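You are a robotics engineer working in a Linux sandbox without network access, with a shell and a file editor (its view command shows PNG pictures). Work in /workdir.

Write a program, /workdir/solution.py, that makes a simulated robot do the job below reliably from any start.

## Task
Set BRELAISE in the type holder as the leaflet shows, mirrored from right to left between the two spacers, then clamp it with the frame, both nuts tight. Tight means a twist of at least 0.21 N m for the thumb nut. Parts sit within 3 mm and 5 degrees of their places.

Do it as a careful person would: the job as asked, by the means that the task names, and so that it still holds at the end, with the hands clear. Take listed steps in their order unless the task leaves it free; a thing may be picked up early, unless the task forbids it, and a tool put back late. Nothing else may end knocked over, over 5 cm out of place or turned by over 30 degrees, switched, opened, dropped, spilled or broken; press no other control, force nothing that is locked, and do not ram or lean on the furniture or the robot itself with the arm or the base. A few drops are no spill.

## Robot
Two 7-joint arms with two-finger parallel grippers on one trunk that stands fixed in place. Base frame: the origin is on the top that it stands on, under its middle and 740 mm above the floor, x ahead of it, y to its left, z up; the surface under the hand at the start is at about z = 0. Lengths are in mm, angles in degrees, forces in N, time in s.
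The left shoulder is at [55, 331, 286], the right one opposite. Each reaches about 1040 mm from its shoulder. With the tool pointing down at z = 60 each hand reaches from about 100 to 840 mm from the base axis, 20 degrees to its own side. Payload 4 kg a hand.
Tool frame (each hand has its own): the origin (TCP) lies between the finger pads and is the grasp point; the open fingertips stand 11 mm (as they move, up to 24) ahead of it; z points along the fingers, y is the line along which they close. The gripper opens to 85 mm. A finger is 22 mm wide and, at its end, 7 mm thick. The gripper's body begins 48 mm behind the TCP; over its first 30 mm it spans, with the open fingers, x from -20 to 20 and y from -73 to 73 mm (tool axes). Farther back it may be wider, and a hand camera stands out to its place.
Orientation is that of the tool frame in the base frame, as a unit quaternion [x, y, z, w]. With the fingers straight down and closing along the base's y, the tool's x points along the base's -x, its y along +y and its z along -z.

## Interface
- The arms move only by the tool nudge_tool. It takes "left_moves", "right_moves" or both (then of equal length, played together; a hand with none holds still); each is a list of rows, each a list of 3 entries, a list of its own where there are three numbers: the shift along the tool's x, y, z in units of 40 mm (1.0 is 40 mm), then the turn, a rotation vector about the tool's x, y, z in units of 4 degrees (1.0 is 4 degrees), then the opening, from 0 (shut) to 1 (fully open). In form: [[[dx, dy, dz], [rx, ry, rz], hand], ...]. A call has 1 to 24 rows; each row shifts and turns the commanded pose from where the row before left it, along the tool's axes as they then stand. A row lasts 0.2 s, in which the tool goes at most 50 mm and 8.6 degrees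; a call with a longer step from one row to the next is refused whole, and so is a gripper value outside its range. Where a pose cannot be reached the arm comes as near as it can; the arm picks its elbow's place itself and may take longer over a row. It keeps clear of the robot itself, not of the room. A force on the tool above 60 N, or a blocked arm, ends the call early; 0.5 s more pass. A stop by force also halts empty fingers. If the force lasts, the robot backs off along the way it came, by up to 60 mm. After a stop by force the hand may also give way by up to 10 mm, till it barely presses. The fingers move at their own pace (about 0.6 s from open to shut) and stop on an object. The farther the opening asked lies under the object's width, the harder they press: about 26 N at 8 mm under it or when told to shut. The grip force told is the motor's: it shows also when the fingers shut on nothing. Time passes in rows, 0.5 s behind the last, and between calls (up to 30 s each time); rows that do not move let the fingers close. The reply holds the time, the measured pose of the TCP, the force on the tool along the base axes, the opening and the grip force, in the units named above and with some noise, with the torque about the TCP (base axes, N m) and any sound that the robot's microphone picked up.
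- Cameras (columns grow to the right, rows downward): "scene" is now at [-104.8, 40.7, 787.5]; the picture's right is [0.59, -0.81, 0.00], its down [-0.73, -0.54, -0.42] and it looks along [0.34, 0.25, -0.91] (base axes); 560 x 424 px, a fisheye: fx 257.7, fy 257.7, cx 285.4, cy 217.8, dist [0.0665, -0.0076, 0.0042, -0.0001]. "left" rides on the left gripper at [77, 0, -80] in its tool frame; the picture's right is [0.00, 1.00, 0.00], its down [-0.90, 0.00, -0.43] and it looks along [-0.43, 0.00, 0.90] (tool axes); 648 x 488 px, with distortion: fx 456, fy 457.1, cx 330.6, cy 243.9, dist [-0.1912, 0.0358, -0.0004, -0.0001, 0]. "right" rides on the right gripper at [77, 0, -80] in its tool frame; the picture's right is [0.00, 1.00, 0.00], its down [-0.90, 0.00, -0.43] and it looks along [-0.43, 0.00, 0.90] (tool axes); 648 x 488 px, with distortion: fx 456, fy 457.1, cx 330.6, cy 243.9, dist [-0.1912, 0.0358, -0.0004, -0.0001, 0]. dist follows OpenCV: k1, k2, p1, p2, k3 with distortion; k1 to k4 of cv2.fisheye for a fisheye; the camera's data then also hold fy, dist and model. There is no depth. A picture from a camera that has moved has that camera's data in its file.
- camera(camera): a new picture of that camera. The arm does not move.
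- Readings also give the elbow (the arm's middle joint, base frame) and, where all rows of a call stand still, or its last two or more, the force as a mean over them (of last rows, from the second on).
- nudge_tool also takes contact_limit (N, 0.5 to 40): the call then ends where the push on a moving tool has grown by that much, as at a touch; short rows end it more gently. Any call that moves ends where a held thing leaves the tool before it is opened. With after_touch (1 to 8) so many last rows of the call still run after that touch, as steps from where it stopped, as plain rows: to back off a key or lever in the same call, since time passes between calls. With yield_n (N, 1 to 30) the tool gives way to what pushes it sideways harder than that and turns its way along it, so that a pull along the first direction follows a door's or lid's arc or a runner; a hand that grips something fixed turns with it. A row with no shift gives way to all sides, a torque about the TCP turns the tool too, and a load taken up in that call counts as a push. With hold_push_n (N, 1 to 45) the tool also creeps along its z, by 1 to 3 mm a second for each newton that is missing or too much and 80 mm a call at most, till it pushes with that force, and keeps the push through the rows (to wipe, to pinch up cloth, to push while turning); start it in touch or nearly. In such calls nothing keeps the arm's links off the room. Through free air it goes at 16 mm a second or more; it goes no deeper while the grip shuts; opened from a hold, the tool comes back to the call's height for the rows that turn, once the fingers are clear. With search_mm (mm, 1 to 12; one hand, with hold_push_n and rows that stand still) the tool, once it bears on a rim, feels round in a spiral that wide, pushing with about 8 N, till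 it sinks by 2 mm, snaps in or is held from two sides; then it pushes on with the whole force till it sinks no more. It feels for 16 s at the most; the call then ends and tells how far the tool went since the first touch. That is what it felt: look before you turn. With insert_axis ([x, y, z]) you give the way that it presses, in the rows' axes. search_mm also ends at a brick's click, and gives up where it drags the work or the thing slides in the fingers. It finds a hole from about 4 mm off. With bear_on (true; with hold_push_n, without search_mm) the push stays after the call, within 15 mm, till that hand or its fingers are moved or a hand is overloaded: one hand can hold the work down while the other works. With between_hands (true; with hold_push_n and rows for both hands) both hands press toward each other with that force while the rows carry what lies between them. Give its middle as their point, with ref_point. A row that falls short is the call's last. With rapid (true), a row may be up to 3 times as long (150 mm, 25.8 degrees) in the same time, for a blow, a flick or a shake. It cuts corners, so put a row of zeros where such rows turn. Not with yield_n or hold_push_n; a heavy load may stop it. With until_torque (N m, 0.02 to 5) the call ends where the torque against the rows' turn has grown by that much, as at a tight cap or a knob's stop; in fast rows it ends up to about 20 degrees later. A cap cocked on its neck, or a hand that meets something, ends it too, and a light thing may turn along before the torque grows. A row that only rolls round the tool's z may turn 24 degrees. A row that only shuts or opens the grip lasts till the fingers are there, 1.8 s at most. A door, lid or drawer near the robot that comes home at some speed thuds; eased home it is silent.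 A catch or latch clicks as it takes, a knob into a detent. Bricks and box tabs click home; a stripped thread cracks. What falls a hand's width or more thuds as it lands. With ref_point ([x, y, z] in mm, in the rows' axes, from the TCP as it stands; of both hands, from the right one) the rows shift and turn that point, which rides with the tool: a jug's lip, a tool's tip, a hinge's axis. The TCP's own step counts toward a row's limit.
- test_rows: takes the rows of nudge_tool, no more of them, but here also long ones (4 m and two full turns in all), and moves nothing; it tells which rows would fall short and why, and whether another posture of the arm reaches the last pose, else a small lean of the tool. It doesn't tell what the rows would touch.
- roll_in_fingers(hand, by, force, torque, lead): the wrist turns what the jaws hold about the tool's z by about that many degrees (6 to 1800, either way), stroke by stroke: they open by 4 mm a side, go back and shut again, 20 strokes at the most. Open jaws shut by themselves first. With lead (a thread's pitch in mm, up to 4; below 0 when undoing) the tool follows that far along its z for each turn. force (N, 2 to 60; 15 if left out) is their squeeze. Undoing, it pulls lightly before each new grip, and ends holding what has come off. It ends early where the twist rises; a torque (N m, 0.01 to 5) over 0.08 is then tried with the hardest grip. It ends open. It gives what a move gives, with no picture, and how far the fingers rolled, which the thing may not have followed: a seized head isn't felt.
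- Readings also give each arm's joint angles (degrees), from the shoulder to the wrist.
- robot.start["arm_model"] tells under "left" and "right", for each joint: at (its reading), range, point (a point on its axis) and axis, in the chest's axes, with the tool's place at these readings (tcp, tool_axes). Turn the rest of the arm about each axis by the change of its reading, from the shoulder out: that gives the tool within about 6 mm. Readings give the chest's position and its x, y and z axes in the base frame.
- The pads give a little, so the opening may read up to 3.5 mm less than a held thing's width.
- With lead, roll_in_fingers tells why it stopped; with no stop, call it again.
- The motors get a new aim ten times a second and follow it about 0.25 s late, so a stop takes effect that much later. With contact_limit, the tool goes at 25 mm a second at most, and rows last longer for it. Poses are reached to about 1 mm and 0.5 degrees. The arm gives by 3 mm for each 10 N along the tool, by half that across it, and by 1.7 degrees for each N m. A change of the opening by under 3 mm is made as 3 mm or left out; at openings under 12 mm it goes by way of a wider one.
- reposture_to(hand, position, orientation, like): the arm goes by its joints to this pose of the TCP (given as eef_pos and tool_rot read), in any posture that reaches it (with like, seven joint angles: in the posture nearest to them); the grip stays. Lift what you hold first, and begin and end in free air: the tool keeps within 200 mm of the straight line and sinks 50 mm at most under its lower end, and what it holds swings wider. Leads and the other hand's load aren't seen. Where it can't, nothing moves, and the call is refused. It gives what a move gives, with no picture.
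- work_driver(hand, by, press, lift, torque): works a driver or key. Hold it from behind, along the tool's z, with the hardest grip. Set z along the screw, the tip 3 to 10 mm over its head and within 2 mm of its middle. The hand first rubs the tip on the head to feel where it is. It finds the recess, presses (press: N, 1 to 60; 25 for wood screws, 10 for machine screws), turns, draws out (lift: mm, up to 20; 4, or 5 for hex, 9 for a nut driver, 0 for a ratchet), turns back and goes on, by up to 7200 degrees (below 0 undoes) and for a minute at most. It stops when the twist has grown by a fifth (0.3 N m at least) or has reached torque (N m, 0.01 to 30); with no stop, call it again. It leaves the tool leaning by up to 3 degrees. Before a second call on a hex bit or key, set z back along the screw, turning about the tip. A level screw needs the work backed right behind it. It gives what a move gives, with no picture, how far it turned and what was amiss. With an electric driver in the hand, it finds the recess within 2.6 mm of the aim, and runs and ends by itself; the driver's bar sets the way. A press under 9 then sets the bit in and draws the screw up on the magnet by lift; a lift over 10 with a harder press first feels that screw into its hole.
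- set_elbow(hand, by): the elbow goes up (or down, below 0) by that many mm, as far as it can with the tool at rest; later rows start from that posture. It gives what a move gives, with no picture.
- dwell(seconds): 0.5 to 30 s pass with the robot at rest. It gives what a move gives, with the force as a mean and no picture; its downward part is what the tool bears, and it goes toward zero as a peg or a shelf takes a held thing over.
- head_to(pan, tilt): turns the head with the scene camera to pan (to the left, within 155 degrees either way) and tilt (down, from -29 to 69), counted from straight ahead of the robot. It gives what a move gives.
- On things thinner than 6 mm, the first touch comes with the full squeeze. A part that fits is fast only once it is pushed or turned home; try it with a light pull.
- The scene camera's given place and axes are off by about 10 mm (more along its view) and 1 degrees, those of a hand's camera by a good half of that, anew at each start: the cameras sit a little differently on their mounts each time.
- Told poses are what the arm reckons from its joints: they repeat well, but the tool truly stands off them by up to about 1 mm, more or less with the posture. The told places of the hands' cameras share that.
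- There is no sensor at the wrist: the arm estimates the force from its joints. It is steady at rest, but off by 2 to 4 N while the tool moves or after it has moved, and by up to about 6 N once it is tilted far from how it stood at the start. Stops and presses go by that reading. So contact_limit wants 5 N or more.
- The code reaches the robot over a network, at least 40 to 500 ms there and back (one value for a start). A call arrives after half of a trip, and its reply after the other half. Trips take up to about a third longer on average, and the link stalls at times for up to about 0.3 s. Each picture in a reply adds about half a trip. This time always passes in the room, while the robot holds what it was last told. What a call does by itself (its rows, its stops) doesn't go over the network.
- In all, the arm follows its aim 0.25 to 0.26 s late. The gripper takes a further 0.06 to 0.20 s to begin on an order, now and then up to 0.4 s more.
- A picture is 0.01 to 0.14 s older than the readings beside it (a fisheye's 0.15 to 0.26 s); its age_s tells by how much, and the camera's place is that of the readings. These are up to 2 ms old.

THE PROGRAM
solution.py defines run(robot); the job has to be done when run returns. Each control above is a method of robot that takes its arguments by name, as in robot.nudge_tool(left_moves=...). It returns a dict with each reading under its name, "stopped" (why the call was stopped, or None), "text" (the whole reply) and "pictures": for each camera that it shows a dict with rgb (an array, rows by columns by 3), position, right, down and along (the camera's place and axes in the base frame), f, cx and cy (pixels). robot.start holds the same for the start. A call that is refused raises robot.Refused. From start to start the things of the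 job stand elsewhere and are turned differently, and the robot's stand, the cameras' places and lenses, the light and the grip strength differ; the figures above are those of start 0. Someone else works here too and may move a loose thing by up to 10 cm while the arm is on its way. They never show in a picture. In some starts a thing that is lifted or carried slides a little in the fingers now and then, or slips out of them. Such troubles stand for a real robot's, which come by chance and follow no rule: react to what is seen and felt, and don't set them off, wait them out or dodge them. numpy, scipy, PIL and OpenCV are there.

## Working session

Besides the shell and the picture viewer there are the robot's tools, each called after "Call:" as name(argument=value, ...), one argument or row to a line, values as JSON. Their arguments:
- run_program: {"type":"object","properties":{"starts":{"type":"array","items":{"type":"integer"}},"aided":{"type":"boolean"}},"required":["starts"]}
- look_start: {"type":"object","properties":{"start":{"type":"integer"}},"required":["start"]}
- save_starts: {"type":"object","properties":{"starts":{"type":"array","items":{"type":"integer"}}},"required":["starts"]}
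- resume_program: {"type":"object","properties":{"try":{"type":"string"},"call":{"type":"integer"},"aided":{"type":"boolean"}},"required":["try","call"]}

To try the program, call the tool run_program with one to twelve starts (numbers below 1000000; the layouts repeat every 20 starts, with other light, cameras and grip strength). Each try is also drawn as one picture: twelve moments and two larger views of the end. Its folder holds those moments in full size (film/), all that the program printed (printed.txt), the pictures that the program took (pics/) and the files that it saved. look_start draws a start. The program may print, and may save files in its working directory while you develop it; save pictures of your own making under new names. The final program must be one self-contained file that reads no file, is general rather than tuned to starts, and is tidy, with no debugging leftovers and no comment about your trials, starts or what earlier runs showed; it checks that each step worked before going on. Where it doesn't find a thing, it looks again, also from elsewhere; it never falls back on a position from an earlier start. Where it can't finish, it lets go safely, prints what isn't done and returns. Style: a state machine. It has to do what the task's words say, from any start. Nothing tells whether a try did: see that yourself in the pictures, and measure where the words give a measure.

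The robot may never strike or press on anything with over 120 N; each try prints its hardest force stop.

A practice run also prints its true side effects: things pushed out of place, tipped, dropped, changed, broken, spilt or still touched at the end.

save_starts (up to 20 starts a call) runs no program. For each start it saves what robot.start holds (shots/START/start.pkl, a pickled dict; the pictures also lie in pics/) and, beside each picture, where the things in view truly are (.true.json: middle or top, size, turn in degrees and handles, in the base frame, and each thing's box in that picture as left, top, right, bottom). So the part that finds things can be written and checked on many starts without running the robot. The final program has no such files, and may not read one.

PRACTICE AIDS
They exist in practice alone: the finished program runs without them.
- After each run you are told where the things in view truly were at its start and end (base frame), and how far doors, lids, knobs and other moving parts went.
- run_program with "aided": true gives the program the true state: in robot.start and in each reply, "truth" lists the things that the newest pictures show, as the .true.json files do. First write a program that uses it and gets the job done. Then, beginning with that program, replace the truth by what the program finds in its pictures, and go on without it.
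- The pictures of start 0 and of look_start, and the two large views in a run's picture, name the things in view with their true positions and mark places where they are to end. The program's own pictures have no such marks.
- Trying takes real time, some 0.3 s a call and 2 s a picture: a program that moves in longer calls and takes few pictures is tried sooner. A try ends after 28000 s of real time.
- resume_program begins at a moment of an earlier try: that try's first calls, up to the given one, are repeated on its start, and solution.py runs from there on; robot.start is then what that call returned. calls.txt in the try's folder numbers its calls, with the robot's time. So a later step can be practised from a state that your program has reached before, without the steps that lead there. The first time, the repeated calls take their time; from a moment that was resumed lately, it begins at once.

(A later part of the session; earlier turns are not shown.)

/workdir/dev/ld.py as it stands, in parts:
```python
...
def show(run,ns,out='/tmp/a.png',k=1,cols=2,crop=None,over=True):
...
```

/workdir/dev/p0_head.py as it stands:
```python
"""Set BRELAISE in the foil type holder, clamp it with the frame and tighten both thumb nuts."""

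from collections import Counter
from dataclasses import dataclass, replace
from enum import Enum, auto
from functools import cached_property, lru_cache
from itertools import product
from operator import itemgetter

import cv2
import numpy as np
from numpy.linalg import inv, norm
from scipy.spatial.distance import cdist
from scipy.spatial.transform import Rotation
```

```bash
cd /workdir/dev; cat p3_cam.py p5_see.py
```

```text
# ---------------------------------------------------------------------------------------------
# Cameras and the fitting of shapes to edges
# ---------------------------------------------------------------------------------------------

# Hue, its reach to either side, least saturation and least value, with the table as white.
COLOURS = {"red": (3, 11, 0.5, 0.5), "orange": (27, 7, 0.45, 0.4), "brass": (50, 35, 0.3, 0.08),
           "blue": (215, 13, 0.3, 0.12), "pink": (-11, 10, 0.24, 0.4), "mat": (183, 18, 0.2, 0.2)}


def told_pose(picture):
    left, _, right = np.linalg.svd(np.stack([picture["right"], picture["down"], picture["along"]], 1))
    return pose(left @ right, picture["position"])


class View:
    """A picture with the camera's pose; `tool` is the pose of the hand that took it.

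    `white` is the colour in which this camera shows the bare table.
    """

    def __init__(self, picture, camera, tool=None, white=(180, 180, 180)):
        self.picture, self.rgb = picture, np.ascontiguousarray(picture["rgb"])
        self.camera, self.tool, self.white = camera, tool, np.float32(white)
        self.focal = np.array([picture["f"], picture.get("fy", picture["f"])], float)
        self.centre = np.array([picture["cx"], picture["cy"]], float)
        self.fisheye = picture.get("model") == "fisheye"
        self.bend = np.r_[picture.get("dist", []), np.zeros(5)][:5]
        self.tone = cv2.GaussianBlur(255 * (self.rgb.astype(np.float32) / 255) ** 0.7, (0, 0), 0.6)
        self.hidden = np.ones(self.rgb.shape[:2], np.uint8)
        self.hidden[3:-3, 3:-3] = 0

    @property
    def eye(self):
        return self.camera[:3, 3]

    @cached_property
    def balanced(self):
        return cv2.GaussianBlur(self.rgb / self.white, (0, 0), 0.8)

    @cached_property
    def colours(self):
        """Masks of the colours by which the things are told apart."""
        hue, saturation, value = np.moveaxis(cv2.cvtColor(self.balanced, cv2.COLOR_RGB2HSV), -1, 0)
        masks = {name: (np.abs(wrap(hue - middle)) < reach) & (saturation > pale) & (value > dark)
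                 for name, (middle, reach, pale, dark) in COLOURS.items()}
        masks["table"] = (saturation < 0.07) & (np.abs(value - 0.95) < 0.3)
        masks["black"] = (saturation < 0.3) & (value < 0.65)
        return {name: mask & (self.hidden == 0) for name, mask in masks.items()}

    @cached_property
    def steps(self):
        """For eight directions, how plainly each pixel shows an edge across it, from 0 to 1."""
        dx, dy = (cv2.Sobel(self.tone, -1, *order, scale=1 / 8) for order in ((1, 0), (0, 1)))
        xx, xy, yy = (cv2.GaussianBlur(part.mean(2), (0, 0), 0.8) for part in (dx * dx, dx * dy, dy * dy))
        strength = np.sqrt(np.maximum([xx * np.cos(a) ** 2 + xy * np.sin(2 * a) + yy * np.sin(a) ** 2
                                       for a in np.arange(8) * np.pi / 8], 0))
        excess = np.maximum(strength - 1.6 * np.roll(strength, 4, 0) - 0.3, 0)
        return (excess / (excess + 2.5)).astype(np.float32)

    def only(self, colour):
        """The same view, showing nothing but where this colour is."""
        mask = np.uint8(self.colours[colour])[..., None] * np.uint8([120, 120, 120])
        view = View(dict(self.picture, rgb=cv2.GaussianBlur(mask, (0, 0), 1)), self.camera, self.tool)
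        view.hidden = cv2.dilate(self.hidden, np.ones((7, 7), np.uint8))
        return view

    def scale(self, point):
        """Pixels for each millimetre near a point."""
        depth = norm(point - self.eye) if self.fisheye else (point - self.eye) @ self.camera[:3, 2]
        return self.focal[0] / max(depth, 30)

    def project(self, points):
        """Pixels of points; those behind or far beside the camera land outside the picture."""
        local = (np.asarray(points, float) - self.eye) @ self.camera[:3, :3]
        side = np.maximum(norm(local[..., :2], axis=-1), 1e-6)
        angle = np.arctan2(side, local[..., 2])
        k = self.bend
        if self.fisheye:
            square = angle ** 2
            scale = angle * (1 + square * (k[0] + square * (k[1] + square * (k[2] + square * k[3])))) / side
            plane = local[..., :2] * scale[..., None]
        else:
            x, y = np.moveaxis(local[..., :2] * (np.tan(np.minimum(angle, 1.0)) / side)[..., None], -1, 0)
            square = x * x + y * y
            scale = 1 + square * (k[0] + square * (k[1] + square * k[4]))
            plane = np.stack([x * scale + 2 * k[2] * x * y + k[3] * (square + 2 * x * x),
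                              y * scale + 2 * k[3] * x * y + k[2] * (square + 2 * y * y)], -1)
        return plane * self.focal + self.centre

    def rays(self, pixels):
        """Directions in the base frame that pixels look along."""
        matrix = np.array([[self.focal[0], 0, self.centre[0]], [0, self.focal[1], self.centre[1]], [0, 0, 1]])
        pixels = np.asarray(pixels, float).reshape(-1, 1, 2)
        if self.fisheye:
            plane = cv2.fisheye.undistortPoints(pixels, matrix, self.bend[:4])[:, 0]
        else:
            rounds = (cv2.TERM_CRITERIA_COUNT, 20, 0)
            plane = cv2.undistortPointsIter(pixels, matrix, self.bend, None, None, rounds)[:, 0]
        return np.c_[plane, np.ones(len(plane))] @ self.camera[:3, :3].T

    def ground(self, pixels, height):
        """Where the rays of pixels meet a level plane."""
        rays = self.rays(pixels)
        return self.eye + rays * ((height - self.eye[2]) / np.minimum(rays[:, 2], -1e-3))[:, None]

    def at(self, image, pixels):
        """The values of an image, or of a stack of images, at the nearest pixels."""
        column, row = np.moveaxis(np.rint(pixels).astype(int), -1, 0)
        return image[..., np.clip(row, 0, image.shape[-2] - 1), np.clip(column, 0, image.shape[-1] - 1)]

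    def shows(self, pixels):
        """Whether pixels lie in the picture and aren't hidden by the robot."""
        return self.at(self.hidden, pixels) == 0

    def cover(self, corners, grow=0, mask=None):
        """Mark the outline of a convex body in a mask."""
        mask = np.zeros_like(self.hidden) if mask is None else mask
        hull = cv2.convexHull(np.rint(self.project(corners)).astype(np.int32))
        cv2.fillConvexPoly(mask, hull, 1)
        return cv2.polylines(mask, [hull], True, 1, 2 * int(grow) + 1)

    def hide(self, corners, grow=3):
        self.cover(corners, grow, self.hidden)

    def hide_capsules(self, capsules):
        ball = np.array([p for p in product((-1, 0, 1), repeat=3) if any(p)], float)
        ball /= norm(ball, axis=1)[:, None]
        for a, b, radius in capsules:
            stops = np.linspace(a, b, int(norm(b - a) / 60) + 2)
            for pair in zip(stops, stops[1:]):
                if (np.array(pair) - self.eye).dot(self.camera[:3, 2]).min() > radius:
                    self.hide(np.vstack([end + 1.05 * radius * ball for end in pair]))


def sample(image, pixels):
    """Values of an image at pixels (..., 2), interpolated."""
    rows, columns = image.shape[:2]
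    x = np.clip(pixels[..., 0], 0, columns - 1.001)
    y = np.clip(pixels[..., 1], 0, rows - 1.001)
    i, j = y.astype(int), x.astype(int)
    u, v = (x - j).astype(np.float32), (y - i).astype(np.float32)
    if image.ndim == 3:
        u, v = u[..., None], v[..., None]
    return (image[i, j] * (1 - u) + image[i, j + 1] * u) * (1 - v) + (image[i + 1, j] * (1 - u) + image[i + 1, j + 1] * u) * v


def edge(a, b, spacing, trim=1.0):
    """Points along a straight edge, each with the edge's direction: rows of six numbers."""
    a, b = np.array(a, float), np.array(b, float)
    length = norm(b - a)
    direction = (b - a) / length
    at = np.linspace(trim, length - trim, max(2, int(length / spacing)))[:, None]
    return np.c_[a + at * direction, np.tile(direction, (len(at), 1))]


def outline(length, width, z, spacing, trim=1.5):
    corners = [(x * length / 2, y * width / 2, z) for x, y in ((-1, -1), (1, -1), (1, 1), (-1, 1))]
    return np.vstack([edge(corners[k - 1], corners[k], spacing, trim) for k in range(4)])


def ring(x, z, radius, count):
    angle = np.arange(count) * 2 * np.pi / count
    cos, sin = np.cos(angle), np.sin(angle)
    return np.c_[x + radius * cos, radius * sin, z + 0 * cos, -sin, cos, 0 * cos]


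def placed(matrix, edges):
    return np.c_[apply(matrix, edges[:, :3]), edges[:, 3:6] @ matrix[:3, :3].T]


def find_edges(view, edges, reach):
    """For each edge point, the sharpest step in the picture within `reach` pixels across it."""
    pixels = view.project(edges[:, :3])
    along = view.project(edges[:, :3] + 0.1 * edges[:, 3:6]) - pixels
    along /= np.maximum(norm(along, axis=1), 1e-9)[:, None]
    across = along[:, ::-1] * [1, -1]
    offsets = np.arange(-reach - 1, reach + 1.01, 0.5)
    line = pixels[:, None] + across[:, None] * offsets[:, None]
    profile = sum(sample(view.tone, line + k * along[:, None]) for k in (-1.2, 0, 1.2)) / 3
    step = np.sqrt(((profile[:, 3:] - profile[:, :-3]) ** 2).mean(-1))
    offsets = offsets[3:] - 0.75
    best = (step * (1 - 0.4 * (offsets / reach) ** 2)).argmax(1)
    inner = np.clip(best, 1, len(offsets) - 2)
    before, peak, after = (step[np.arange(len(step)), inner + k] for k in (-1, 0, 1))
    offset = offsets[inner] + 0.25 * np.clip((before - after) / np.minimum(before - 2 * peak + after, -1e-6), -2, 2)
    return pixels + across * offset[:, None], across, np.where(best == inner, peak, 0)


@dataclass
class Fit:
    values: np.ndarray
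    matched: float      # share of the edge points in view that lie on an edge of the picture
    shown: int          # number of edge points in view
    spread: np.ndarray  # standard deviation of the values


def fit_edges(model, prior, reaches, least_step=4.0, start=None):
    """Fit values so that the edges of model(values), a list of (view, edges), meet those pictured.

    The values are expected near zero, with the standard deviations in `prior`.
    """
    prior = np.asarray(prior, float)
    values = np.zeros(len(prior)) if start is None else np.array(start, float)

    def pixels(at):
        return np.vstack([view.project(edges[:, :3]) for view, edges in model(at)])

    for reach in reaches:
        found = [(*find_edges(view, edges, reach), view.shows(view.project(edges[:, :3])))
                 for view, edges in model(values)]
        target, across, step, shown = (np.concatenate(column) for column in zip(*found))
        trust = shown * (step > least_step) * np.minimum(step / (3 * least_step), 1)
        here = pixels(values)
        slope = np.stack([((pixels(values + 0.01 * unit) - here) * across).sum(1) / 0.01
                          for unit in np.eye(len(values))], 1)
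        miss, change = ((here - target) * across).sum(1), np.zeros(len(values))
        for scale in (reach, reach / 2, reach / 4, reach / 4):
            weight = trust / (1 + ((miss + slope @ change) / scale) ** 2) / 0.5 ** 2
            normal = slope.T @ (slope * weight[:, None]) + np.diag(prior ** -2)
            change = -np.linalg.solve(normal, slope.T @ (weight * miss) + values / prior ** 2)
        values = values + change
    on_edge = (trust > 0) & (np.abs(miss + slope @ change) < 0.8)
    return Fit(values, on_edge.sum() / max(shown.sum(), 1), int(shown.sum()), np.sqrt(np.diag(inv(normal))))


def pad_edges(opening):
    """The edges of both finger pads that the hand's camera sees, in the tool frame."""
    pad = np.vstack([edge((-11, 0, -34), (-11, 0, -5), 1.2), edge((-6, 0, 0), (6, 0, 0), 0.9, 0.3),
                     edge((11, 1.43, -35), (11, 1.43, -5), 1.2), edge((10.05, 0, -2.1), (10.05, 6, -2.1), 0.8, 0.7),
                     edge((11, 1.4, -37.5), (11, 6.4, -37.5), 1.0)])
    pad += [0, opening / 2, fingertip(opening), 0, 0, 0]
    return np.vstack([pad, pad * [1, -1, 1, 1, -1, 1]])


class HandCamera:
    """A hand's camera, whose true place on its mount is found from pictures of the fingers."""

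    def __init__(self, picture, tool):
        told = inv(tool) @ told_pose(picture)
        tilt = np.degrees(np.arctan2(-told[0, 2], told[2, 2]))
        self.told = shift(*told[:3, 3]) @ turn(Y, -tilt) @ turn(Z, 90)
        self.mount = self.told
        self.calibrated = False
        self.white = (180, 180, 180)

    def view(self, picture, tool, opening):
        """The picture's own axes are finer than the tool's reading, so they give the hand's turn."""
        tool = pose((told_pose(picture) @ inv(self.told))[:3, :3], tool[:3, 3])
        view = View(picture, tool @ self.mount, tool, self.white)
        half, tip = opening / 2, fingertip(opening)
        for side in (-1, 1):
            for x, y, z in ((11, (0, 6.5), (0, -38)), (7.5, (6, 14), (-5, -45)), (20, (-2, 38), (-35, -55))):
                corners = [(a, side * (half + b), tip + c) for a, b, c in product((-x, x), y, z)]
                view.hide(apply(tool, corners), 3 if self.calibrated else 30)
        return view

    def calibrate(self, shots):
        """Fit the mount to (picture, opening) pairs taken over bare table. Returns the share matched."""
        views = [View(picture, self.told) for picture, _ in shots]
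        offsets = np.array(list(product(np.arange(-24, 25, 1.5), np.arange(-18, 19), np.arange(-36, 37, 3))))
        contrast = 0
        for view, (_, opening) in zip(views, shots):
            shade = np.log(cv2.GaussianBlur(view.tone.mean(2), (0, 0), 2) + 5)
            inside, outside = view.at(shade, view.project(finger_probes(opening)[:, None] - offsets[:, None]))
            contrast = contrast + (outside - inside).mean(1)
        start = shift(*offsets[contrast.argmax()]) @ self.told

        def model(values):
            for view in views:
                view.camera = start @ twist(values)
            return [(view, pad_edges(opening + extra)) for view, (_, opening), extra in zip(views, shots, values[6:])]

        fit = fit_edges(model, [10] * 3 + [2] * 3 + [0.15] * len(shots), (9, 6, 4, 2.5, 1.5, 1.5), 8)
        if fit.matched > 0.8:
            self.mount, self.calibrated = start @ twist(fit.values), True
            self.white = table_colour(views[0].rgb[60:300, 160:480].reshape(-1, 3))
        return self.calibrated


def table_colour(pixels):
    """The table's colour, from pixels that mostly show it."""
    pixels = pixels.astype(float)
    pale = np.ptp(pixels, axis=1) < 0.25 * pixels.max(1)
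    bright = pixels[:, 1] >= np.median(pixels[:, 1])
    return np.median(pixels[pale & bright] if (pale & bright).any() else pixels, 0)


def finger_probes(opening):
    """Points just inside and just outside the outline of the pads' dark faces."""
    inside = [(-9, 0, z) for z in (-8, -16, -24)] + [(x, 0, -2) for x in (-4, 0, 4, 7)]
    outside = [(-11, -1.5, z) for z in (-8, -16, -24)] + [(x, -1, 1) for x in (-4, 0, 4)] + [(11, 1, 2)]
    probes = np.array([inside, outside]) + [0, opening / 2, fingertip(opening)]
    return np.concatenate([probes, probes * [1, -1, 1]], 1)


# ---------------------------------------------------------------------------------------------
< truncated lines 297-346 >
... pivot = pose(axes[:3, :3], thing.middle())
    start = inv(pivot) @ thing.pose
    edges = seen_edges(view, thing.shape, thing.pose, others)
    if len(edges) < 10:
        return thing, Fit(np.zeros(6), 0.0, 0, np.array(prior))
    first = max(2.0, reach * view.scale(thing.middle()))
    fit = fit_edges(lambda values: [(view, placed(pivot @ twist(values) @ start, edges))], prior,
                    np.geomspace(first, 1.5, 3 + (first > 5)).tolist() + [1.5])
    return Thing(thing.shape, pivot @ twist(fit.values) @ start), fit


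def silhouette(view, thing):
    """The thing with only those of its edges that bound it in the picture."""
    points = apply(thing.pose, thing.shape.edges[:, :3])
    outer = view.at(cv2.erode(view.cover(points), np.ones((5, 5), np.uint8)), view.project(points)) == 0
    return Thing(replace(thing.shape, edges=thing.shape.edges[outer]), thing.pose)


def on_level(shift_by, turn_by, rise=0.1, tilt=0.1):
    """Prior for a thing that stands level."""
    return [shift_by, shift_by, rise, tilt, tilt, turn_by]


def blobs(mask, least):
    """The pixels (column, row) of each patch of a mask, the largest first."""
    count, labels, stats, _ = cv2.connectedComponentsWithStats(mask.astype(np.uint8))
    order = 1 + np.argsort(-stats[1:, cv2.CC_STAT_AREA])
    return [np.argwhere(labels == k)[:, ::-1] for k in order if stats[k, cv2.CC_STAT_AREA] >= least]


def morph(mask, kind, size):
    spot = cv2.getStructuringElement(cv2.MORPH_ELLIPSE, (int(size) | 1,) * 2)
    return cv2.morphologyEx(mask.astype(np.uint8), kind, spot) > 0


def rectangle(points):
    """Level pose (x along the longer side), length and width of the least rectangle round points."""
    (x, y), (length, width), yaw = cv2.minAreaRect(np.float32(points[:, :2]))
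    return flat(x, y, 0, yaw + 90 * (width > length)), max(length, width), min(length, width)


PATCH = 14
PATCH_CELLS = np.array([cell for cell in product(range(-PATCH, PATCH + 1), repeat=2) if norm(cell) <= PATCH])


def glyph_template(letter, points, blur):
    """Weights that correlate a picture's values at points of the letter's plane, and their mask."""
    width = GLYPHS[letter][0]
    mask = (np.abs(points[..., 0]) < width / 2 - 0.6) & (np.abs(points[..., 1]) < HEAD / 2 - 1.4)
    ink = sample(cv2.GaussianBlur(glyph_image(letter), (0, 0), 10 * blur), 10 * points + 200) * mask
    weights = (ink - ink.sum(-1, keepdims=True) / mask.sum(-1, keepdims=True)) * mask
    return np.float32(weights / norm(weights, axis=-1, keepdims=True)), np.float32(mask)


def correlate(values, weights, mask):
    spread = (values ** 2) @ mask.T - (values @ mask.T) ** 2 / mask.sum(-1)
    return values @ weights.T / np.sqrt(np.maximum(spread, 0) + 0.06 ** 2 * mask.sum(-1))


@lru_cache(None)
def glyph_bank():
    """Every letter at every turn, as templates on a patch of 1 mm cells."""
    kinds, weights, masks = [], [], []
    for name, shape in LETTERS.items():
        yaws = np.arange(0, shape.period, 10)
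        template = glyph_template(name, apply(turn(Z, -yaws), np.c_[PATCH_CELLS, 0 * PATCH_CELLS[:, 0]])[..., :2], 0.7)
        kinds += [(name, yaw) for yaw in yaws]
        weights.append(template[0])
        masks.append(template[1])
    return kinds, np.vstack(weights), np.vstack(masks)


def legibility(view, thing):
    """How well the picture shows this block's letter at this pose, up to 1."""
    points = np.array(list(product(np.arange(-11, 11.1, 0.5), repeat=2)))
    where = apply(thing.pose, np.c_[points, np.full(len(points), RELIEF)])
    pixels = view.project(where)
    weights, mask = glyph_template(thing.shape.name, points, 0.9 / view.scale(thing.middle()))
    if view.shows(pixels)[mask > 0].mean() < 0.93:
        return 0.0
    return float(correlate(sample(view.balanced[..., 1], pixels)[None], weights[None], mask[None])[0, 0])


def glyph_matches(view, plane, cells):
    """Likely letters centred on cells (mm) of a plane: for each place, the best few with their poses."""
    low, high = cells.min(0) - PATCH, cells.max(0) + PATCH
    x, y = np.meshgrid(np.arange(low[0], high[0] + 1), np.arange(low[1], high[1] + 1), indexing="ij")
    pixels = view.project(apply(plane, np.c_[x.ravel(), y.ravel(), np.zeros(x.size)]))
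    smooth = cv2.GaussianBlur(view.balanced[..., 1], (0, 0), 0.3 * view.scale(plane[:3, 3]))
    image = sample(smooth, pixels).reshape(x.shape)
    around = cells[:, None] - low + PATCH_CELLS
    kinds, weights, masks = glyph_bank()
    score = correlate(image[around[..., 0], around[..., 1]], weights, masks)
    places = []
    while score.max() > 0.62:
        away = norm(cells - cells[score.max(1).argmax()], axis=1)
        near, options = np.where((away < 8)[:, None], score, 0), {}
        for kind in np.argsort(-near.max(0))[:30]:
            name, yaw = kinds[kind]
            if near[:, kind].max() > near.max() - 0.2 and name not in options:
                options[name] = Thing(LETTERS[name], plane @ flat(*cells[near[:, kind].argmax()], -RELIEF, yaw))
        places.append(list(options.values()))
        score[away < 12] = 0
    return places


def read_letters(view, floor_at):
    """The upright letter blocks in view."""
    found, height = [], RELIEF + TRAY_FLOOR / 2
    size = 9 * view.focal[0] / view.eye[2]
    for pixels in blobs(morph(morph(view.colours["brass"], cv2.MORPH_OPEN, 3), cv2.MORPH_DILATE, size), 4 * size ** 2):
        ground = view.ground(pixels, height)
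        ground = ground[norm(ground - view.eye, axis=1) < FAR_SIGHT]
        if len(ground) < 100:
            continue
        plane = shift(*ground.mean(0))
        cells = np.unique(np.rint(ground - plane[:3, 3])[:, :2].astype(int), axis=0)
        for options in glyph_matches(view, plane, cells):
            fitted = []
            for thing in options:
                top = apply(thing.pose, [(0, 0, RELIEF)])[0]
                thing.pose = shift(*view.ground(view.project(top), floor_at(top) + RELIEF)[0] - top) @ thing.pose
                fitted.append(refine(view, thing, 1.2, on_level(2, 8))[0])
            thing = max(fitted, key=lambda option: legibility(view, option))
            around = view.project(apply(thing.pose, ring(0, RELIEF, 15, 24)[:, :3]))
            if legibility(view, thing) > 0.82 and view.shows(around).all():
                found.append(thing)
    return found


def fit_region(view, shape, colour, height, near, radius):
    """Pose of a level rectangular thing that covers most of a colour and least of the bare table."""
    size = np.ptp(shape.corners, axis=0)[:2]
    cell = 2.5
    ticks = np.arange(-1, 1, cell / (radius + norm(size) / 2)) * (radius + norm(size) / 2)
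    grid = np.stack([*np.meshgrid(ticks, ticks), np.full((len(ticks),) * 2, height)], -1)
    bare = view.colours["mat"] | view.colours["blue" if colour != "blue" else "table"]
    worth = view.colours[colour] - 1.0 * bare - 0.3 * view.colours["table"] - 0.01 * (view.hidden == 0)
    image = np.float32(view.at(worth, view.project(grid + [*near[:2], 0])))
    beyond = norm(grid[..., :2], axis=-1) > radius
    best = (0.0, None)
    for yaw in range(0, 180, 2):
        spin = cv2.getRotationMatrix2D((len(ticks) / 2,) * 2, yaw, 1)
        score = cv2.blur(cv2.warpAffine(image, spin, image.shape), tuple(np.rint(size / cell).astype(int)))
        row, column = np.unravel_index(np.where(beyond, -1, score).argmax(), score.shape)
        if score[row, column] > best[0]:
            best = (score[row, column], Thing(shape, flat(*near[:2], 0, yaw) @ shift(ticks[column], ticks[row])))
    return best


def find_holder(view, mask):
    """Score and pose of the holder, found by its orange handle within a mask."""
    best = (0.0, None)
    least = 250 * (view.focal[0] / view.eye[2]) ** 2
    for patch in blobs(morph(view.colours["orange"] & mask, cv2.MORPH_CLOSE, 5), least)[:14]:
        handle, length, _ = rectangle(view.ground(patch, HANDLE_HEIGHT))
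        for side in (-90, 90) if abs(length - 67) < 3 + 4 / view.scale(handle[:3, 3]) else ():
            poses = handle @ turn(Z, side + np.arange(-15, 15.1, 0.75)) @ shift(y=-HANDLE_PLACE)
            score, where = search(view, HOLDER, poses, 3.5, 1.1)
            best = max(best, (score, Thing(HOLDER, where)), key=first_of)
    return best


def find_leaflet(view):
    printed = (cv2.blur(np.minimum(view.steps.max(0) * 2, 1), (25, 25)) > 0.5)
    paper = printed & (cv2.blur(view.balanced[..., 0], (25, 25)) > 0.75)
    best = (0.1, None)
    for x, y in product(range(400, 720, 70), range(-700, 701, 70)):
        if view.at(paper, view.project([x - 25, y, 130])):
            poses = [flat(x, y, 0, yaw) for yaw in range(-126, -53, 6)]
            rough = Thing(LEAFLET, search(view, LEAFLET, poses, 52, 10)[1])
            score, where = search(view, LEAFLET, turned(rough, range(-4, 5, 2)), 12, 4)
            best = max(best, (score, Thing(LEAFLET, where)), key=first_of)
    if best[1]:
        where = refine(view, best[1], 8, on_level(15, 3, 8, 0.7))[0].pose
        return Thing(LEAFLET, flat(*where[:2, 3], 0, yaw_of(where)))
    return None


def read_scene(view):
    """The table's outline and the large things on it, roughly, from the head's picture."""
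    near = view.project(list(product(range(-40, 620, 12), range(-420, 421, 12), [0])))
    view.white = np.float32(table_colour(sample(view.rgb, near[view.shows(near)])))
    leaflet = find_leaflet(view)
    if leaflet:
        view.hide(apply(leaflet.pose, LEAFLET.edges[:, :3]), 2)
    bare = [view.ground(patch, 0)[:, :2]
            for patch in blobs(morph(view.colours["table"] | view.colours["mat"], cv2.MORPH_OPEN, 7), 150)]
    bare = np.vstack([patch for patch in bare if (np.abs(patch - [250, 0]) < [300, 520]).all(1).any()])
    table = cv2.convexHull(np.float32(bare[(np.abs(bare - [300, 0]) < [480, 950]).all(1)]))[:, 0]
    on_table = view.cover(np.c_[table, 0 * table[:, 0]], 4) > 0

    def places(colour, height, least):
        mask = morph(morph(view.colours[colour] & on_table, cv2.MORPH_OPEN, 3), cv2.MORPH_CLOSE, 9)
        return [view.ground(patch, height).mean(0) for patch in blobs(mask, least)]

    found = [leaflet, find_holder(view, on_table)[1]]
    found += [fit_region(view, CLOTH_TRAY, "pink", 30, place, 110)[1] for place in places("pink", 30, 40)[:1]]
    trays, frames = places("blue", 8, 400)[:2], places("red", 22, 50)[:1]
    for place in trays:
        shape = CLAMP_TRAY if any(norm(place - frame) < 130 for frame in frames) else TYPE_TRAY
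        found.append(fit_region(view, shape, "blue", 8, place, 70)[1])
    return table, [thing for thing in found if thing]


BLOCK_RESTS = [np.eye(4), turn(Y, 90), turn(X, 98), turn(X, 180)]


def odd_patches(view, known):
    """The pixels of patches, about a block in size, that stand out from what lies round them."""
    scale = view.focal[0] / view.eye[2]
    small = cv2.resize(np.uint8(np.clip(150 * view.balanced ** 0.7, 0, 255)), None, fx=0.25, fy=0.25,
                       interpolation=cv2.INTER_AREA)
    around = cv2.resize(cv2.medianBlur(small, int(19 * scale) | 1), view.hidden.shape[::-1])
    odd = np.abs(150 * view.balanced ** 0.7 - around).max(2) > 16
    odd &= ~view.colours["blue"] & ~view.colours["mat"] & (view.hidden == 0) & (known == 0)
    odd = morph(morph(odd, cv2.MORPH_CLOSE, 3), cv2.MORPH_OPEN, 6 * scale)
    return blobs(odd, 110 * scale ** 2)


def identify(view, patch, floor_at, others):
    """The nut, spacer or unread block that a patch shows, or None."""
    middle = view.ground(patch, 14).mean(0)
    share = {name: view.at(view.colours[name], patch).mean() for name in ("brass", "black", "pink", "red")}
    if share["brass"] > 0.3:
        options = list(product(UNREAD, BLOCK_RESTS))
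    else:
        options = [(SPACER, rest) for rest in BLOCK_RESTS] + [(NUT, np.eye(4))] * int(share["black"] > 0.4)
    if share["pink"] + share["red"] > 0.3:
        return None
    spread = np.clip(np.ptp(view.ground(patch, 14), axis=0).max() / 2 - 6, 9, 24)
    base = shift(*middle[:2], floor_at(middle))
    rough = []
    for shape, rest in options:
        yaws = [0] if shape is NUT else range(0, 360 if abs(rest[2, 2]) < 0.5 else 180, 12)
        rough.append((*search(view, shape, base @ turn(Z, yaws) @ shape.lying(rest), spread, 2, others=others), shape))
    best = (0.24, None)
    for _, where, shape in sorted(rough, key=first_of)[-5:]:
        thing = Thing(shape, where)
        thing, fit = refine(view, thing, 2, on_level(2, 8) if thing.upright() else on_level(2, 8, 1, 3), others)
        cover = view.cover(thing.corners(), 1)
        fills = view.at(cover, patch).sum() / cover.sum()
        if fit.matched > 0.55 and fills > 0.38 and clear_of_borders(view, thing) and enclosed(view, thing, others):
            best = max(best, (plainness(view, thing, others) + 0.04 * thing.upright(), thing), key=first_of)
    return best[1]


def centred(in_hand, planned):
    """A part's pose in the tool frame once the jaws have squared it up."""
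    x, _, z, _, pitch, _ = untwist(in_hand @ inv(planned))
    return shift(x, 0, z) @ turn(Y, pitch) @ planned


def see_held(view, held):
    """The held part with its pose in the tool frame fitted to the picture, or None if it doesn't show."""
    expected = Thing(held.shape, view.tool @ held.pose)
    kept, close = refine(view, expected, 1.5, [1, 0.3, 0.03, 0.4, 0.1, 0.4], axes=view.tool)
    poses = turned(expected, range(-30, 31, 3), Y, view.tool)
    where = search(view, held.shape, poses, 9, 0.6, view.tool[:3, [X, Z]].T)[1]
    slid, free = refine(view, Thing(held.shape, where), 0.8, [2, 0.3, 2, 0.4, 3, 0.4], axes=view.tool)
    far = norm(slid.middle() - kept.middle()) > 2.5 or gap(slid.pose, kept.pose)[1] > 4
    seen, fit = (slid, free) if free.matched > close.matched + (0.02 if far else 0.15) else (kept, close)
    return Thing(held.shape, inv(view.tool) @ seen.pose) if fit.matched > 0.45 else None


def clear_of_borders(view, thing):
    return not (view.cover(thing.corners(), 2) & view.hidden).any()


def enclosed(view, thing, others):
    """Whether the picture shows edges on every side of a thing."""
    edges = placed(thing.pose, seen_edges(view, silhouette(view, thing).shape, thing.pose, others))
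    pixels, _, step = find_edges(view, edges, 1.5)
    sector = (np.arctan2(*(pixels - view.project(thing.middle())).T) * 3 / np.pi % 6).astype(int)
    return len(edges) > 10 and all((step[sector == k] > 4).mean() > 0.3 for k in range(6) if (sector == k).sum() > 2)


def plainness(view, thing, others=None):
    return search(view, thing.shape, [thing.pose], 0, 0.1, others=others)[0]


def in_view(view, thing, others=None):
    """The share of a thing's near side that the picture shows."""
    whole = seen_edges(view, thing.shape, thing.pose)
    points = apply(thing.pose, seen_edges(view, thing.shape, thing.pose, others)[:, :3])
    return view.shows(view.project(points)).sum() / max(len(whole), 1)
```

```bash
cd /workdir; sed -n 1,52p dev/p5_see.py; cat > dev/lg.sh <<'E'
#!/bin/bash
# lg.sh RUN FROM TO  -> compact log between call numbers
awk -v a=$2 -v b=$3 '{ if (match($0,/#[0-9]+/)) n=substr($0,RSTART+1,RLENGTH-1)+0; if (n>=a && n<=b) print }' /workdir/runs/$1/log.txt | sed -E 's/^ *[0-9]+ //; s/ J \[[^]]*\]//; s/  +/ /g' | grep -v '^#[0-9]* camera' | cut -c1-${4:-190}
E
chmod +x dev/lg.sh; grep -E "==|!!|move |mounted" runs/015_start15/log.txt | sed -E 's/^ *[0-9]+ //; s/  +/ /g' | awk '/== (CHOOSE|APPROACH|GRASP)/{next} {print}' | cut -c1-130 | head -80
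```

```text
# ---------------------------------------------------------------------------------------------
# Finding things in pictures
# ---------------------------------------------------------------------------------------------

LEVEL = np.eye(3)[:2]
FAR_SIGHT = 450
first_of = itemgetter(0)


def seen_edges(view, shape, where, others=None):
    """Those of a shape's edge points that neither it nor other things hide from the camera."""
    edges = shape.edges[~shape.solid.hides(shape.edges[:, :3], apply(inv(where), [view.eye])[0])]
    if others is not None:
        edges = edges[~others.hides(apply(where, edges[:, :3]), view.eye)]
    return edges


def search(view, shape, poses, radius, step, axes=LEVEL, others=None):
    """Score and pose of the best match with the picture's edges, of poses shifted along two axes."""
    ticks = np.arange(-(radius // step), radius // step + 1) * step
    offsets = np.array([offset for offset in product(ticks, ticks) if norm(offset) <= radius])
    blur = 0.6 * step * view.scale(apply(poses[0], [shape.middle])[0])
    steps = view.steps
    if blur > 0.7:
        spot = np.ones((2 * round(blur) + 1,) * 2, np.uint8)
        steps = np.array([(cv2.dilate(image, spot) + cv2.GaussianBlur(image, (0, 0), blur)) / 2 for image in steps])
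    worth = ((steps - 0.5 * steps.mean(0) - 0.12) * (view.hidden == 0)).reshape(8, -1)
    rows, columns = view.hidden.shape
    best = (-np.inf, poses[0])
    for where in poses:
        edges = placed(where, seen_edges(view, shape, where, others))
        if len(edges) < 10:
            continue
        pixels, ahead, *moved = view.project(edges[:, :3] + np.stack(np.broadcast_arrays(0, edges[:, 3:], *axes)))
        side = np.rint(np.arctan2(*(ahead - pixels).T * [[1], [-1]]) * 8 / np.pi).astype(int) % 8
        column, row = np.rint(pixels + np.tensordot(offsets, moved - pixels, 1)).astype(int).transpose(2, 0, 1)
        score = worth[side, np.clip(row, 0, rows - 1) * columns + np.clip(column, 0, columns - 1)].mean(1)
        if score.max() > best[0]:
            best = (score.max(), shift(*offsets[score.argmax()] @ axes) @ where)
    return best


def turned(thing, angles, axis=Z, axes=np.eye(4)):
    """The poses of a thing turned about its middle."""
    pivot = pose(axes[:3, :3], thing.middle())
    return pivot @ turn(axis, angles) @ inv(pivot) @ thing.pose


def refine(view, thing, reach, prior, others=None, axes=np.eye(4)):
    """The thing with its edges fitted to the picture, and the fit. `reach` is in millimetres."""
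    pivot = pose(axes[:3, :3], thing.middle())
    start = inv(pivot) @ thing.pose
== SURVEY step -1 @0
== SEARCH step 0 @21
 move right spacer [226.38 166.19 17.95] yaw -89 mounts False tilt 38 open 27 cost 184
== SEARCH step 0 @37
 move right spacer [228.28 212.42 13.98] yaw 89 mounts True tilt 0 open 37 cost 9
== SET_BLOCK step 0 @45
== CHECK step 1 @57
 mounted spacer [ 0.49 0.13 -0.02 0.01 0.03 0.22]
 move right B [350.56 258.13 15.49] yaw -91 mounts True tilt 0 open 37 cost 6
== SET_BLOCK step 1 @66
== CHECK step 2 @76
 mounted B [ 0.02 0.44 0.06 0.03 0.03 -0.07]
 move right R [289.62 166.48 15.48] yaw -89 mounts True tilt 0 open 37 cost 4
== SET_BLOCK step 2 @83
== CHECK step 3 @95
 mounted R [ 0.55 0.44 -0. 0.02 0.06 0.27]
 move right E [350.98 166. 15.47] yaw -90 mounts True tilt 0 open 37 cost 2
== SET_BLOCK step 3 @102
== CHECK step 4 @114
 mounted E [0.21 0.42 0. 0.04 0.01 0.13]
 move right L [345.99 297.44 15.46] yaw -69 mounts True tilt 0 open 37 cost 1
== SET_BLOCK step 4 @121
== CHECK step 5 @133
 mounted L [0.26 0.39 0.04 0.02 0.05 0.17]
 move right A [180.36 328.85 11.5 ] yaw -170 mounts False tilt 0 open 37 cost 116
== SET_DOWN step 5 @140
 move right A [480.7 179.92 11.46] yaw 165 mounts True tilt 0 open 37 cost 0
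== SET_BLOCK step 5 @153
== CHECK step 6 @167
 mounted A [0.38 0.47 0.02 0.02 0.04 0.03]
 move right I [289.79 304.01 15.52] yaw 90 mounts True tilt 0 open 37 cost 0
== SET_BLOCK step 6 @174
!! Trouble the letter I doesn't go in
== RECOVER step 6 @195
== SET_DOWN step 6 @198
 move right I [399.87 40.19 11.54] yaw 105 mounts True tilt 0 open 37 cost 0
== SET_BLOCK step 6 @211
== CHECK step 7 @223
 mounted I [-0.13 0.43 0.03 0.01 0.06 0.08]
 move right S [228.99 303.81 15.48] yaw 90 mounts True tilt 0 open 37 cost 0
== SET_BLOCK step 7 @230
!! Trouble the letter S doesn't seat
== RECOVER step 7 @240
== SET_DOWN step 7 @243
 move right S [400.46 39.46 11.51] yaw 106 mounts True tilt 0 open 37 cost 0
== SET_BLOCK step 7 @258
== CHECK step 8 @274
 mounted S [ 1.77 -0.03 -0.01 0.04 0. 0.54]
 move right E [350.92 212.25 15.47] yaw -90 mounts True tilt 0 open 37 cost 0
== SET_BLOCK step 8 @283
== CHECK step 9 @297
 mounted E [ 2.43 0.08 -0.02 0.03 0.04 0.41]
 move right spacer [228.86 166.48 13.99] yaw 90 mounts True tilt 0 open 37 cost 0
== SET_BLOCK step 9 @304
!! Trouble the spacer doesn't seat
== RECOVER step 9 @315
== SET_DOWN step 9 @318
 move right spacer [460.4 97.61 9.98] yaw -88 mounts True tilt 0 open 37 cost 0
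== SET_BLOCK step 9 @333
== CHECK step 10 @344
 mounted spacer [ 0.37 -0.01 -0.02 -0.01 -0.02 0.02]
== SEARCH step 10 @345
 move left frame [ 241.97 -317.16 18.95] yaw 90 mounts True tilt 0 open 63 cost 38
== LAY_FRAME step 10 @358
== CHECK step 11 @371
 mounted frame [-1.65 1.11 0.05 -0.08 0.09 0.07]
 move left nut [ 301.77 -212.06 11.52] yaw -0 mounts True tilt 0 open 41 cost 1
 move left nut [ 301.09 -211.38 11.48] yaw -0 mounts True tilt 0 open 41 cost 1
== SCREW_NUT step 11 @382
== CHECK step 12 @399
 mounted nut [-2.33 0.19 0.02 0.01 -0.01 -0. ]
== SEARCH step 12 @400
 move left nut [ 311.96 -326.95 11.51] yaw -0 mounts True tilt 0 open 41 cost 5
== SCREW_NUT step 12 @409
== CHECK step 13 @426
 mounted nut [-2.87 -0.17 0.03 0.01 0.03 -0. ]
== FINISH step 13 @427
```

```bash
cd /workdir/dev; ./lg.sh 015_start15 174 275 170; ls ../runs/015_start15 | grep -v -E "^(p0|s0)"; python - <<'P'
from ld import *
show('015_start15',[224,275,298,345],k=2,crop=(100,100,560,400),over=False)
P
```

```text
#174 t340 nudge r 5 [290.2, 309.5, 90.8] F [1.5, -0.4, -1.4] w 23.9 
== SET_BLOCK step 6 @174
#175 t345 nudge r 24 [245.9, 0.4, 91.6] F [0.2, -0.4, -0.5] w 23.9 
#176 t346 nudge r 3 [242.3, -8.9, 90.8] F [0.2, 1.1, -0.9] w 23.9 
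#177 t349 reposture r 0 [241.8, -8.6, 91.3] F [0.2, -0.9, -1.3] w 23.9 
 holder [241.75 -35.69] -90.70 d [ 0.92 0.16 -0.04] loose SPTEs held d [ 0.08 0.06 -0. -0.03 0.07 0.05]
#179 t352 nudge r 3 [242.1, -9.5, 64.1] F [-0.1, 0.5, 0.4] w 23.9 
 holder [241.74 -36.16] -90.74 d [ 0.47 -0. -0.04] loose SPTEs held d [-0.02 -0. 0. -0.09 -0.01 0.14]
 miss [-0.31 0.07 -0.59 0.13 -0.09 -0.1 ] aim-pose [0.03 0.12 0.58]
#181 t354 nudge r 1 [242.2, -9.3, 64.3] F [-0.1, 0.7, 0.2] w 23.9 
#182 t356 nudge r 4 [242.4, -8.7, 59.6] F [-0.4, 0.1, 9.4] w 23.9 
#183 t357 nudge r 4 [242.0, -9.2, 64.3] F [-0.2, 1.2, -2.5] w 23.9 
#184 t358 nudge r 1 [242.1, -9.1, 64.3] F [0.1, 1.0, -2.2] w 23.9 
#185 t359 nudge r 4 [242.4, -8.5, 59.5] F [0.0, -2.6, 10.3] w 23.9 
#186 t361 nudge r 4 [242.3, -10.0, 64.0] F [0.6, -0.9, -0.8] w 23.9 
#187 t362 nudge r 1 [242.3, -9.9, 63.9] F [0.6, -0.7, -1.0] w 23.9 
#188 t363 nudge r 4 [242.3, -9.2, 59.7] F [0.2, -1.7, 9.8] w 23.9 
#189 t364 nudge r 4 [242.3, -9.5, 63.8] F [0.3, -0.8, -0.7] w 23.9 
#190 t365 nudge r 1 [241.2, -9.5, 64.8] F [1.0, -0.7, -0.8] w 23.9 
#191 t367 nudge r 4 [242.2, -8.6, 59.7] F [0.6, -0.3, 10.0] w 23.9 
#192 t368 nudge r 4 [240.6, -9.9, 64.0] F [1.0, 1.1, -1.8] w 23.9 
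#193 t369 nudge r 1 [241.8, -9.9, 63.6] F [0.3, 1.5, -1.6] w 23.9 
#194 t371 nudge r 4 [241.8, -9.5, 59.6] F [0.7, -0.9, 8.6] w 23.9 
#195 t372 nudge r 4 [241.6, -10.2, 64.4] F [-0.1, 1.1, -1.2] w 23.9 
!! Trouble the letter I doesn't go in
== RECOVER step 6 @195
#196 t373 nudge r 3 [241.7, -9.8, 64.1] F [-0.3, 1.4, -1.6] w 23.9 
#197 t374 nudge r 2 [242.5, -10.5, 87.4] F [0.2, 0.6, -1.9] w 23.9 
 holder [242.04 -36.01] -90.67 d [-0.15 0.29 0.07] loose SPTEs held d [ 0.01 0.03 -0. 0.01 0.05 0.01]
== SET_DOWN step 6 @198
#199 t378 nudge r 8 [401.5, 33.8, 91.1] F [-0.7, -0.7, -0.8] w 23.9 
 holder [242.04 -36.01] -90.67 d [-0. -0. 0.] loose SPTEs held d [ 0.05 -0.05 -0. 0.04 0.09 -0.03]
#201 t381 nudge r 4 [401.4, 34.1, 42.8] F [-0.5, 0.2, 1.2] w 23.9 
#202 t383 nudge r 4 {'contact_limit': 8} [401.4, 34.2, 35.0] F [-0.1, 0.6, 4.6] w 23.9 
#203 t385 nudge r 3 [401.4, 34.2, 35.0] F [0.4, 1.4, 2.1] w 35.9 
#204 t386 nudge r 4 [401.6, 34.3, 89.4] F [1.2, -0.9, -1.1] w 35.9 
 holder [242.04 -36.01] -90.67 d [-0. -0. 0.] loose ISPTEs
== CHOOSE step 6 @205
 move right I [399.87 40.19 11.54] yaw 105 mounts True tilt 0 open 37 cost 0
== APPROACH step 6 @205
#206 t389 nudge r 1 [401.1, 34.8, 90.7] F [0.7, -1.5, -1.5] w 35.9 
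 holder [242.04 -36.01] -90.67 d [-0. -0. 0.] loose ISPTEs
== GRASP step 6 @207
#208 t391 nudge r 2 [400.6, 33.9, 63.4] F [1.7, 0.0, 1.1] w 35.9 
#209 t394 nudge r 6 {'contact_limit': 10} [400.9, 34.1, 35.5] F [0.1, 1.0, 2.4] w 35.9 
#210 t395 nudge r 1 [400.9, 34.2, 35.6] F [0.0, 0.9, 2.5] w 23.9 
#211 t397 nudge r 5 [401.5, 34.1, 92.5] F [0.4, 0.5, -1.6] w 23.9 
== SET_BLOCK step 6 @211
#212 t402 nudge r 24 [242.5, 2.1, 91.4] F [0.8, 1.0, -1.5] w 23.9 
#213 t403 nudge r 1 [242.4, 2.2, 92.1] F [1.1, 0.3, -1.0] w 23.9 
#214 t406 reposture r 0 [242.8, 1.9, 92.2] F [-0.9, -0.8, 0.1] w 23.9 
 holder [241.43 -35.65] -90.70 d [-0.36 -0.62 -0.02] loose SPTEs held d [0.12 0.08 0. 0.05 0.03 0.03]
#216 t409 nudge r 3 [242.2, 2.1, 64.5] F [-0.2, -0.5, 0.8] w 23.9 
 holder [241.78 -35.75] -90.63 d [0.1 0.36 0.06] loose SPTEs held d [0.02 0.01 0. 0. 0.04 0.05]
 miss [-0. 0.01 -0.47 -0.22 -0.04 0.14] aim-pose [-0.42 0.08 0.47]
#218 t411 nudge r 1 [242.3, 2.3, 64.9] F [-0.2, -0.4, 1.0] w 23.9 
#219 t413 nudge r 4 [241.9, 2.3, 56.6] F [0.5, 0.1, 1.1] w 23.9 
 miss [-5.2 -0.3 4.83 -0.22 -0.04 0.14] aim-pose [-0.12 -0.12 -0.63]
 miss [-5.2 -0.3 4.83 -0.22 -0.04 0.14] aim-pose [-0.12 -0.12 -0.63]
#220 t414 nudge r 4 [242.1, -2.6, 53.9] F [1.0, 6.0, 0.0] w 23.9 
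#221 t415 nudge r 2 [242.3, -2.9, 51.8] F [0.8, 5.7, 2.7] w 23.9 
 miss [-0.25 0.21 -0.01 -0.14 0.37 0.14] aim-pose [-0.61 -2.61 -2.16]
#222 t417 nudge r 3 [242.3, -2.8, 51.7] F [1.6, 0.9, 1.0] w 32.8 
#223 t419 nudge r 4 [242.1, -4.9, 105.4] F [-0.3, -0.6, -1.2] w 32.8 
== CHECK step 7 @223
 holder [241.59 -35.38] -90.67 d [-0.37 -0.19 -0.04] loose SPTEs
 mounted I [-0.13 0.43 0.03 0.01 0.06 0.08]
== CHOOSE step 7 @224
 move right S [228.99 303.81 15.48] yaw 90 mounts True tilt 0 open 37 cost 0
== APPROACH step 7 @224
#225 t424 nudge r 13 [229.0, 306.9, 95.2] F [0.0, 0.1, -0.8] w 36.9 
 holder [241.59 -35.38] -90.67 d [ 0. -0. -0.] loose STPEs
== GRASP step 7 @226
#227 t427 nudge r 2 [229.0, 306.9, 67.8] F [0.0, 0.2, 0.7] w 36.9 
#228 t429 nudge r 6 {'contact_limit': 10} [229.5, 307.0, 39.5] F [0.6, -0.2, 1.8] w 36.9 
#229 t430 nudge r 1 [229.3, 307.2, 40.0] F [0.4, 0.0, 2.3] w 23.9 
#230 t432 nudge r 5 [229.4, 306.8, 90.8] F [0.2, -0.5, 0.4] w 23.9 
== SET_BLOCK step 7 @230
#231 t438 nudge r 24 [244.0, 16.9, 91.5] F [1.8, 1.2, -0.4] w 23.9 
#232 t439 nudge r 3 [242.3, 8.7, 91.3] F [0.7, 0.6, 0.8] w 23.9 
#233 t442 reposture r 0 [242.1, 8.2, 91.9] F [-0.2, -1.2, -1.4] w 23.9 
 holder [241.69 -35.21] -90.66 d [-0.17 0.1 0.01] loose TPEs held d [ 0.16 0.06 0. -0.02 -0.02 0.03]
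#235 t444 nudge r 3 [242.2, 8.6, 64.9] F [0.8, -0.2, 2.1] w 23.9 
 holder [241.58 -35.49] -90.68 d [ 0.28 -0.1 -0.02] loose TPEs held d [ 0.11 -0.01 -0. -0.03 0.08 -0.06]
 miss [-0.13 0.15 -0.55 0.11 0.18 -0.19] aim-pose [0.05 0.19 0.57]
#237 t447 nudge r 1 [242.1, 8.5, 64.7] F [0.7, 0.0, 1.1] w 23.9 
#238 t448 nudge r 4 [242.3, 9.1, 56.2] F [0.5, 1.7, -0.9] w 23.9 
 miss [-5.55 0.13 3.93 -0.05 -0.14 0.06] aim-pose [-0.05 -0.31 0.27]
 miss [-5.55 0.13 3.93 -0.05 -0.14 0.06] aim-pose [-0.05 -0.31 0.27]
#239 t450 nudge r 4 [242.4, 7.9, 56.6] F [0.2, 12.0, 1.1] w 23.9 
#240 t451 nudge r 2 [242.2, 8.2, 55.2] F [-2.1, 11.9, 4.7] w 23.9 
 miss [-5.37 0.12 3. 0.11 0.99 0.22] aim-pose [-0.04 -7.46 -4.17]
!! Trouble the letter S doesn't seat
== RECOVER step 7 @240
#241 t452 nudge r 3 [242.2, 8.1, 55.1] F [-2.0, 11.9, 4.5] w 23.9 
#242 t454 nudge r 3 [241.7, 0.5, 88.4] F [-1.5, 0.2, -2.5] w 23.9 
 holder [241.44 -35.57] -90.64 d [ 0.08 -0.14 0.03] loose TPEs held d [-0.08 0. 0. 0.03 -0.01 0.08]
== SET_DOWN step 7 @243
#244 t458 nudge r 8 [401.0, 37.1, 91.6] F [-1.0, -0.5, -0.1] w 23.9 
 holder [241.44 -35.57] -90.64 d [0. 0. 0.] loose TPEs held d [-0.02 -0. 0. 0.01 -0.03 0.11]
#246 t462 nudge r 4 [401.7, 37.2, 45.2] F [-0.6, -0.8, -1.3] w 23.9 
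#247 t463 nudge r 4 {'contact_limit': 8} [401.0, 37.8, 40.4] F [2.0, -0.6, 0.3] w 23.9 STOP stopped in row 4 (right hand): the force on the tool changed by as much as was
#248 t466 nudge r 3 [401.3, 36.9, 39.5] F [1.5, 0.2, 1.1] w 35.9 
#249 t467 nudge r 4 [401.3, 36.8, 95.4] F [0.2, 0.6, -1.1] w 35.9 
 holder [241.44 -35.57] -90.64 d [0. 0. 0.] loose ISTPEs
== CHOOSE step 7 @250
 move right S [400.46 39.46 11.51] yaw 106 mounts True tilt 0 open 37 cost 0
== APPROACH step 7 @250
#251 t474 nudge r 24 [400.0, 41.2, 90.1] F [0.7, -0.2, -0.3] w 35.9 
#252 t476 nudge r 3 [400.1, 42.1, 90.4] F [1.0, 0.2, -0.2] w 35.9 
#253 t479 reposture r 0 [399.6, 43.1, 91.0] F [-0.8, -1.2, -1.4] w 35.9 
 holder [241.97 -34.76] -90.64 d [-0.82 0.52 0. ] loose SITPEs
== GRASP step 7 @254
#255 t482 nudge r 2 [399.7, 41.4, 63.0] F [0.7, 0.3, 1.9] w 35.9 
#256 t483 nudge r 6 {'contact_limit': 10} [400.2, 41.5, 35.2] F [0.7, 0.1, 2.0] w 35.9 
#257 t484 nudge r 1 [400.2, 41.5, 35.5] F [0.4, 0.1, 2.3] w 23.9 
#258 t486 nudge r 5 [400.0, 41.6, 92.1] F [0.7, 0.0, -2.5] w 23.9 
== SET_BLOCK step 7 @258
#259 t492 nudge r 24 [256.0, 16.1, 91.7] F [2.0, 1.0, -1.3] w 23.9 
#260 t493 nudge r 5 [242.9, 9.7, 91.6] F [0.9, 0.0, 0.0] w 23.9 
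#261 t497 reposture r 0 [242.6, 9.8, 92.1] F [0.2, -1.4, -1.9] w 23.9 
 holder [241.82 -35.04] -90.67 d [ 0.29 -0.15 -0.03] loose ITPEs held d [-0.1 0.03 -0. 0.02 0.09 -0.02]
#263 t500 nudge r 3 [242.5, 9.7, 65.1] F [1.6, -0.3, 0.6] w 23.9 
 holder [241.5 -35.05] -90.68 d [ 0.01 -0.32 -0.01] loose ITPEs held d [ 0.01 -0. -0. 0.04 0.08 -0.08]
 miss [-0.65 0.46 0.16 0.06 0.11 0.13] aim-pose [-0.12 -0.54 -0.15]
#265 t502 nudge r 1 [242.4, 9.4, 64.8] F [1.5, -0.1, 0.9] w 23.9 
 miss [-0.35 0.36 -0.14 0.06 0.11 0.13] aim-pose [-0.33 -0.65 0.04]
#266 t503 nudge r 1 [241.5, 8.5, 64.8] F [1.8, -0.3, 0.4] w 23.9 
 miss [ 0.87 -0.53 -0.16 0.06 -0.38 0.13] aim-pose [0.34 0.06 0.14]
#267 t504 nudge r 1 [242.7, 8.8, 65.2] F [1.0, -0.1, -1.2] w 23.9 
 miss [ 0.2 0.73 0.27 0.14 0.19 -0.03] aim-pose [-0.46 0.2 -0.16]
#268 t505 nudge r 1 [242.3, 9.2, 64.9] F [0.2, -0.2, -1.5] w 23.9 
#269 t506 nudge r 1 [242.4, 9.2, 64.9] F [0.3, -0.3, -1.6] w 23.9 
#270 t507 nudge r 4 [241.7, 8.8, 55.8] F [0.6, -1.0, 0.0] w 23.9 
 miss [-4.86 -0.33 4.06 0.06 0.11 0.13] aim-pose [0.09 0.43 0.06]
 miss [-4.86 -0.33 4.06 0.06 0.11 0.13] aim-pose [0.09 0.43 0.06]
#271 t509 nudge r 4 [241.9, 2.0, 53.9] F [0.8, 1.6, -0.2] w 23.9 
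#272 t510 nudge r 2 [242.0, 2.3, 51.5] F [0.3, -0.1, 1.9] w 23.9 
 miss [ 1.63 0.04 -0.24 0.06 0.11 0.13] aim-pose [-0.29 -0.43 -1.21]
#273 t511 nudge r 3 [242.1, 2.4, 50.3] F [0.5, -0.1, 1.2] w 33.3 
#274 t513 nudge r 4 [241.7, 2.1, 106.1] F [0.7, -0.3, -1.6] w 33.3 
== CHECK step 8 @274
 holder [241.28 -34.82] -90.69 d [-0.23 -0.22 -0.01] loose ITPEs
 mounted S [ 1.77 -0.03 -0.01 0.04 0. 0.54]
== CHOOSE step 8 @275
 move right E [350.92 212.25 15.47] yaw -90 mounts True tilt 0 open 37 cost 0
== APPROACH step 8 @275
calls.txt
film
film.png
log.txt
pics
printed.txt
solution.py
```

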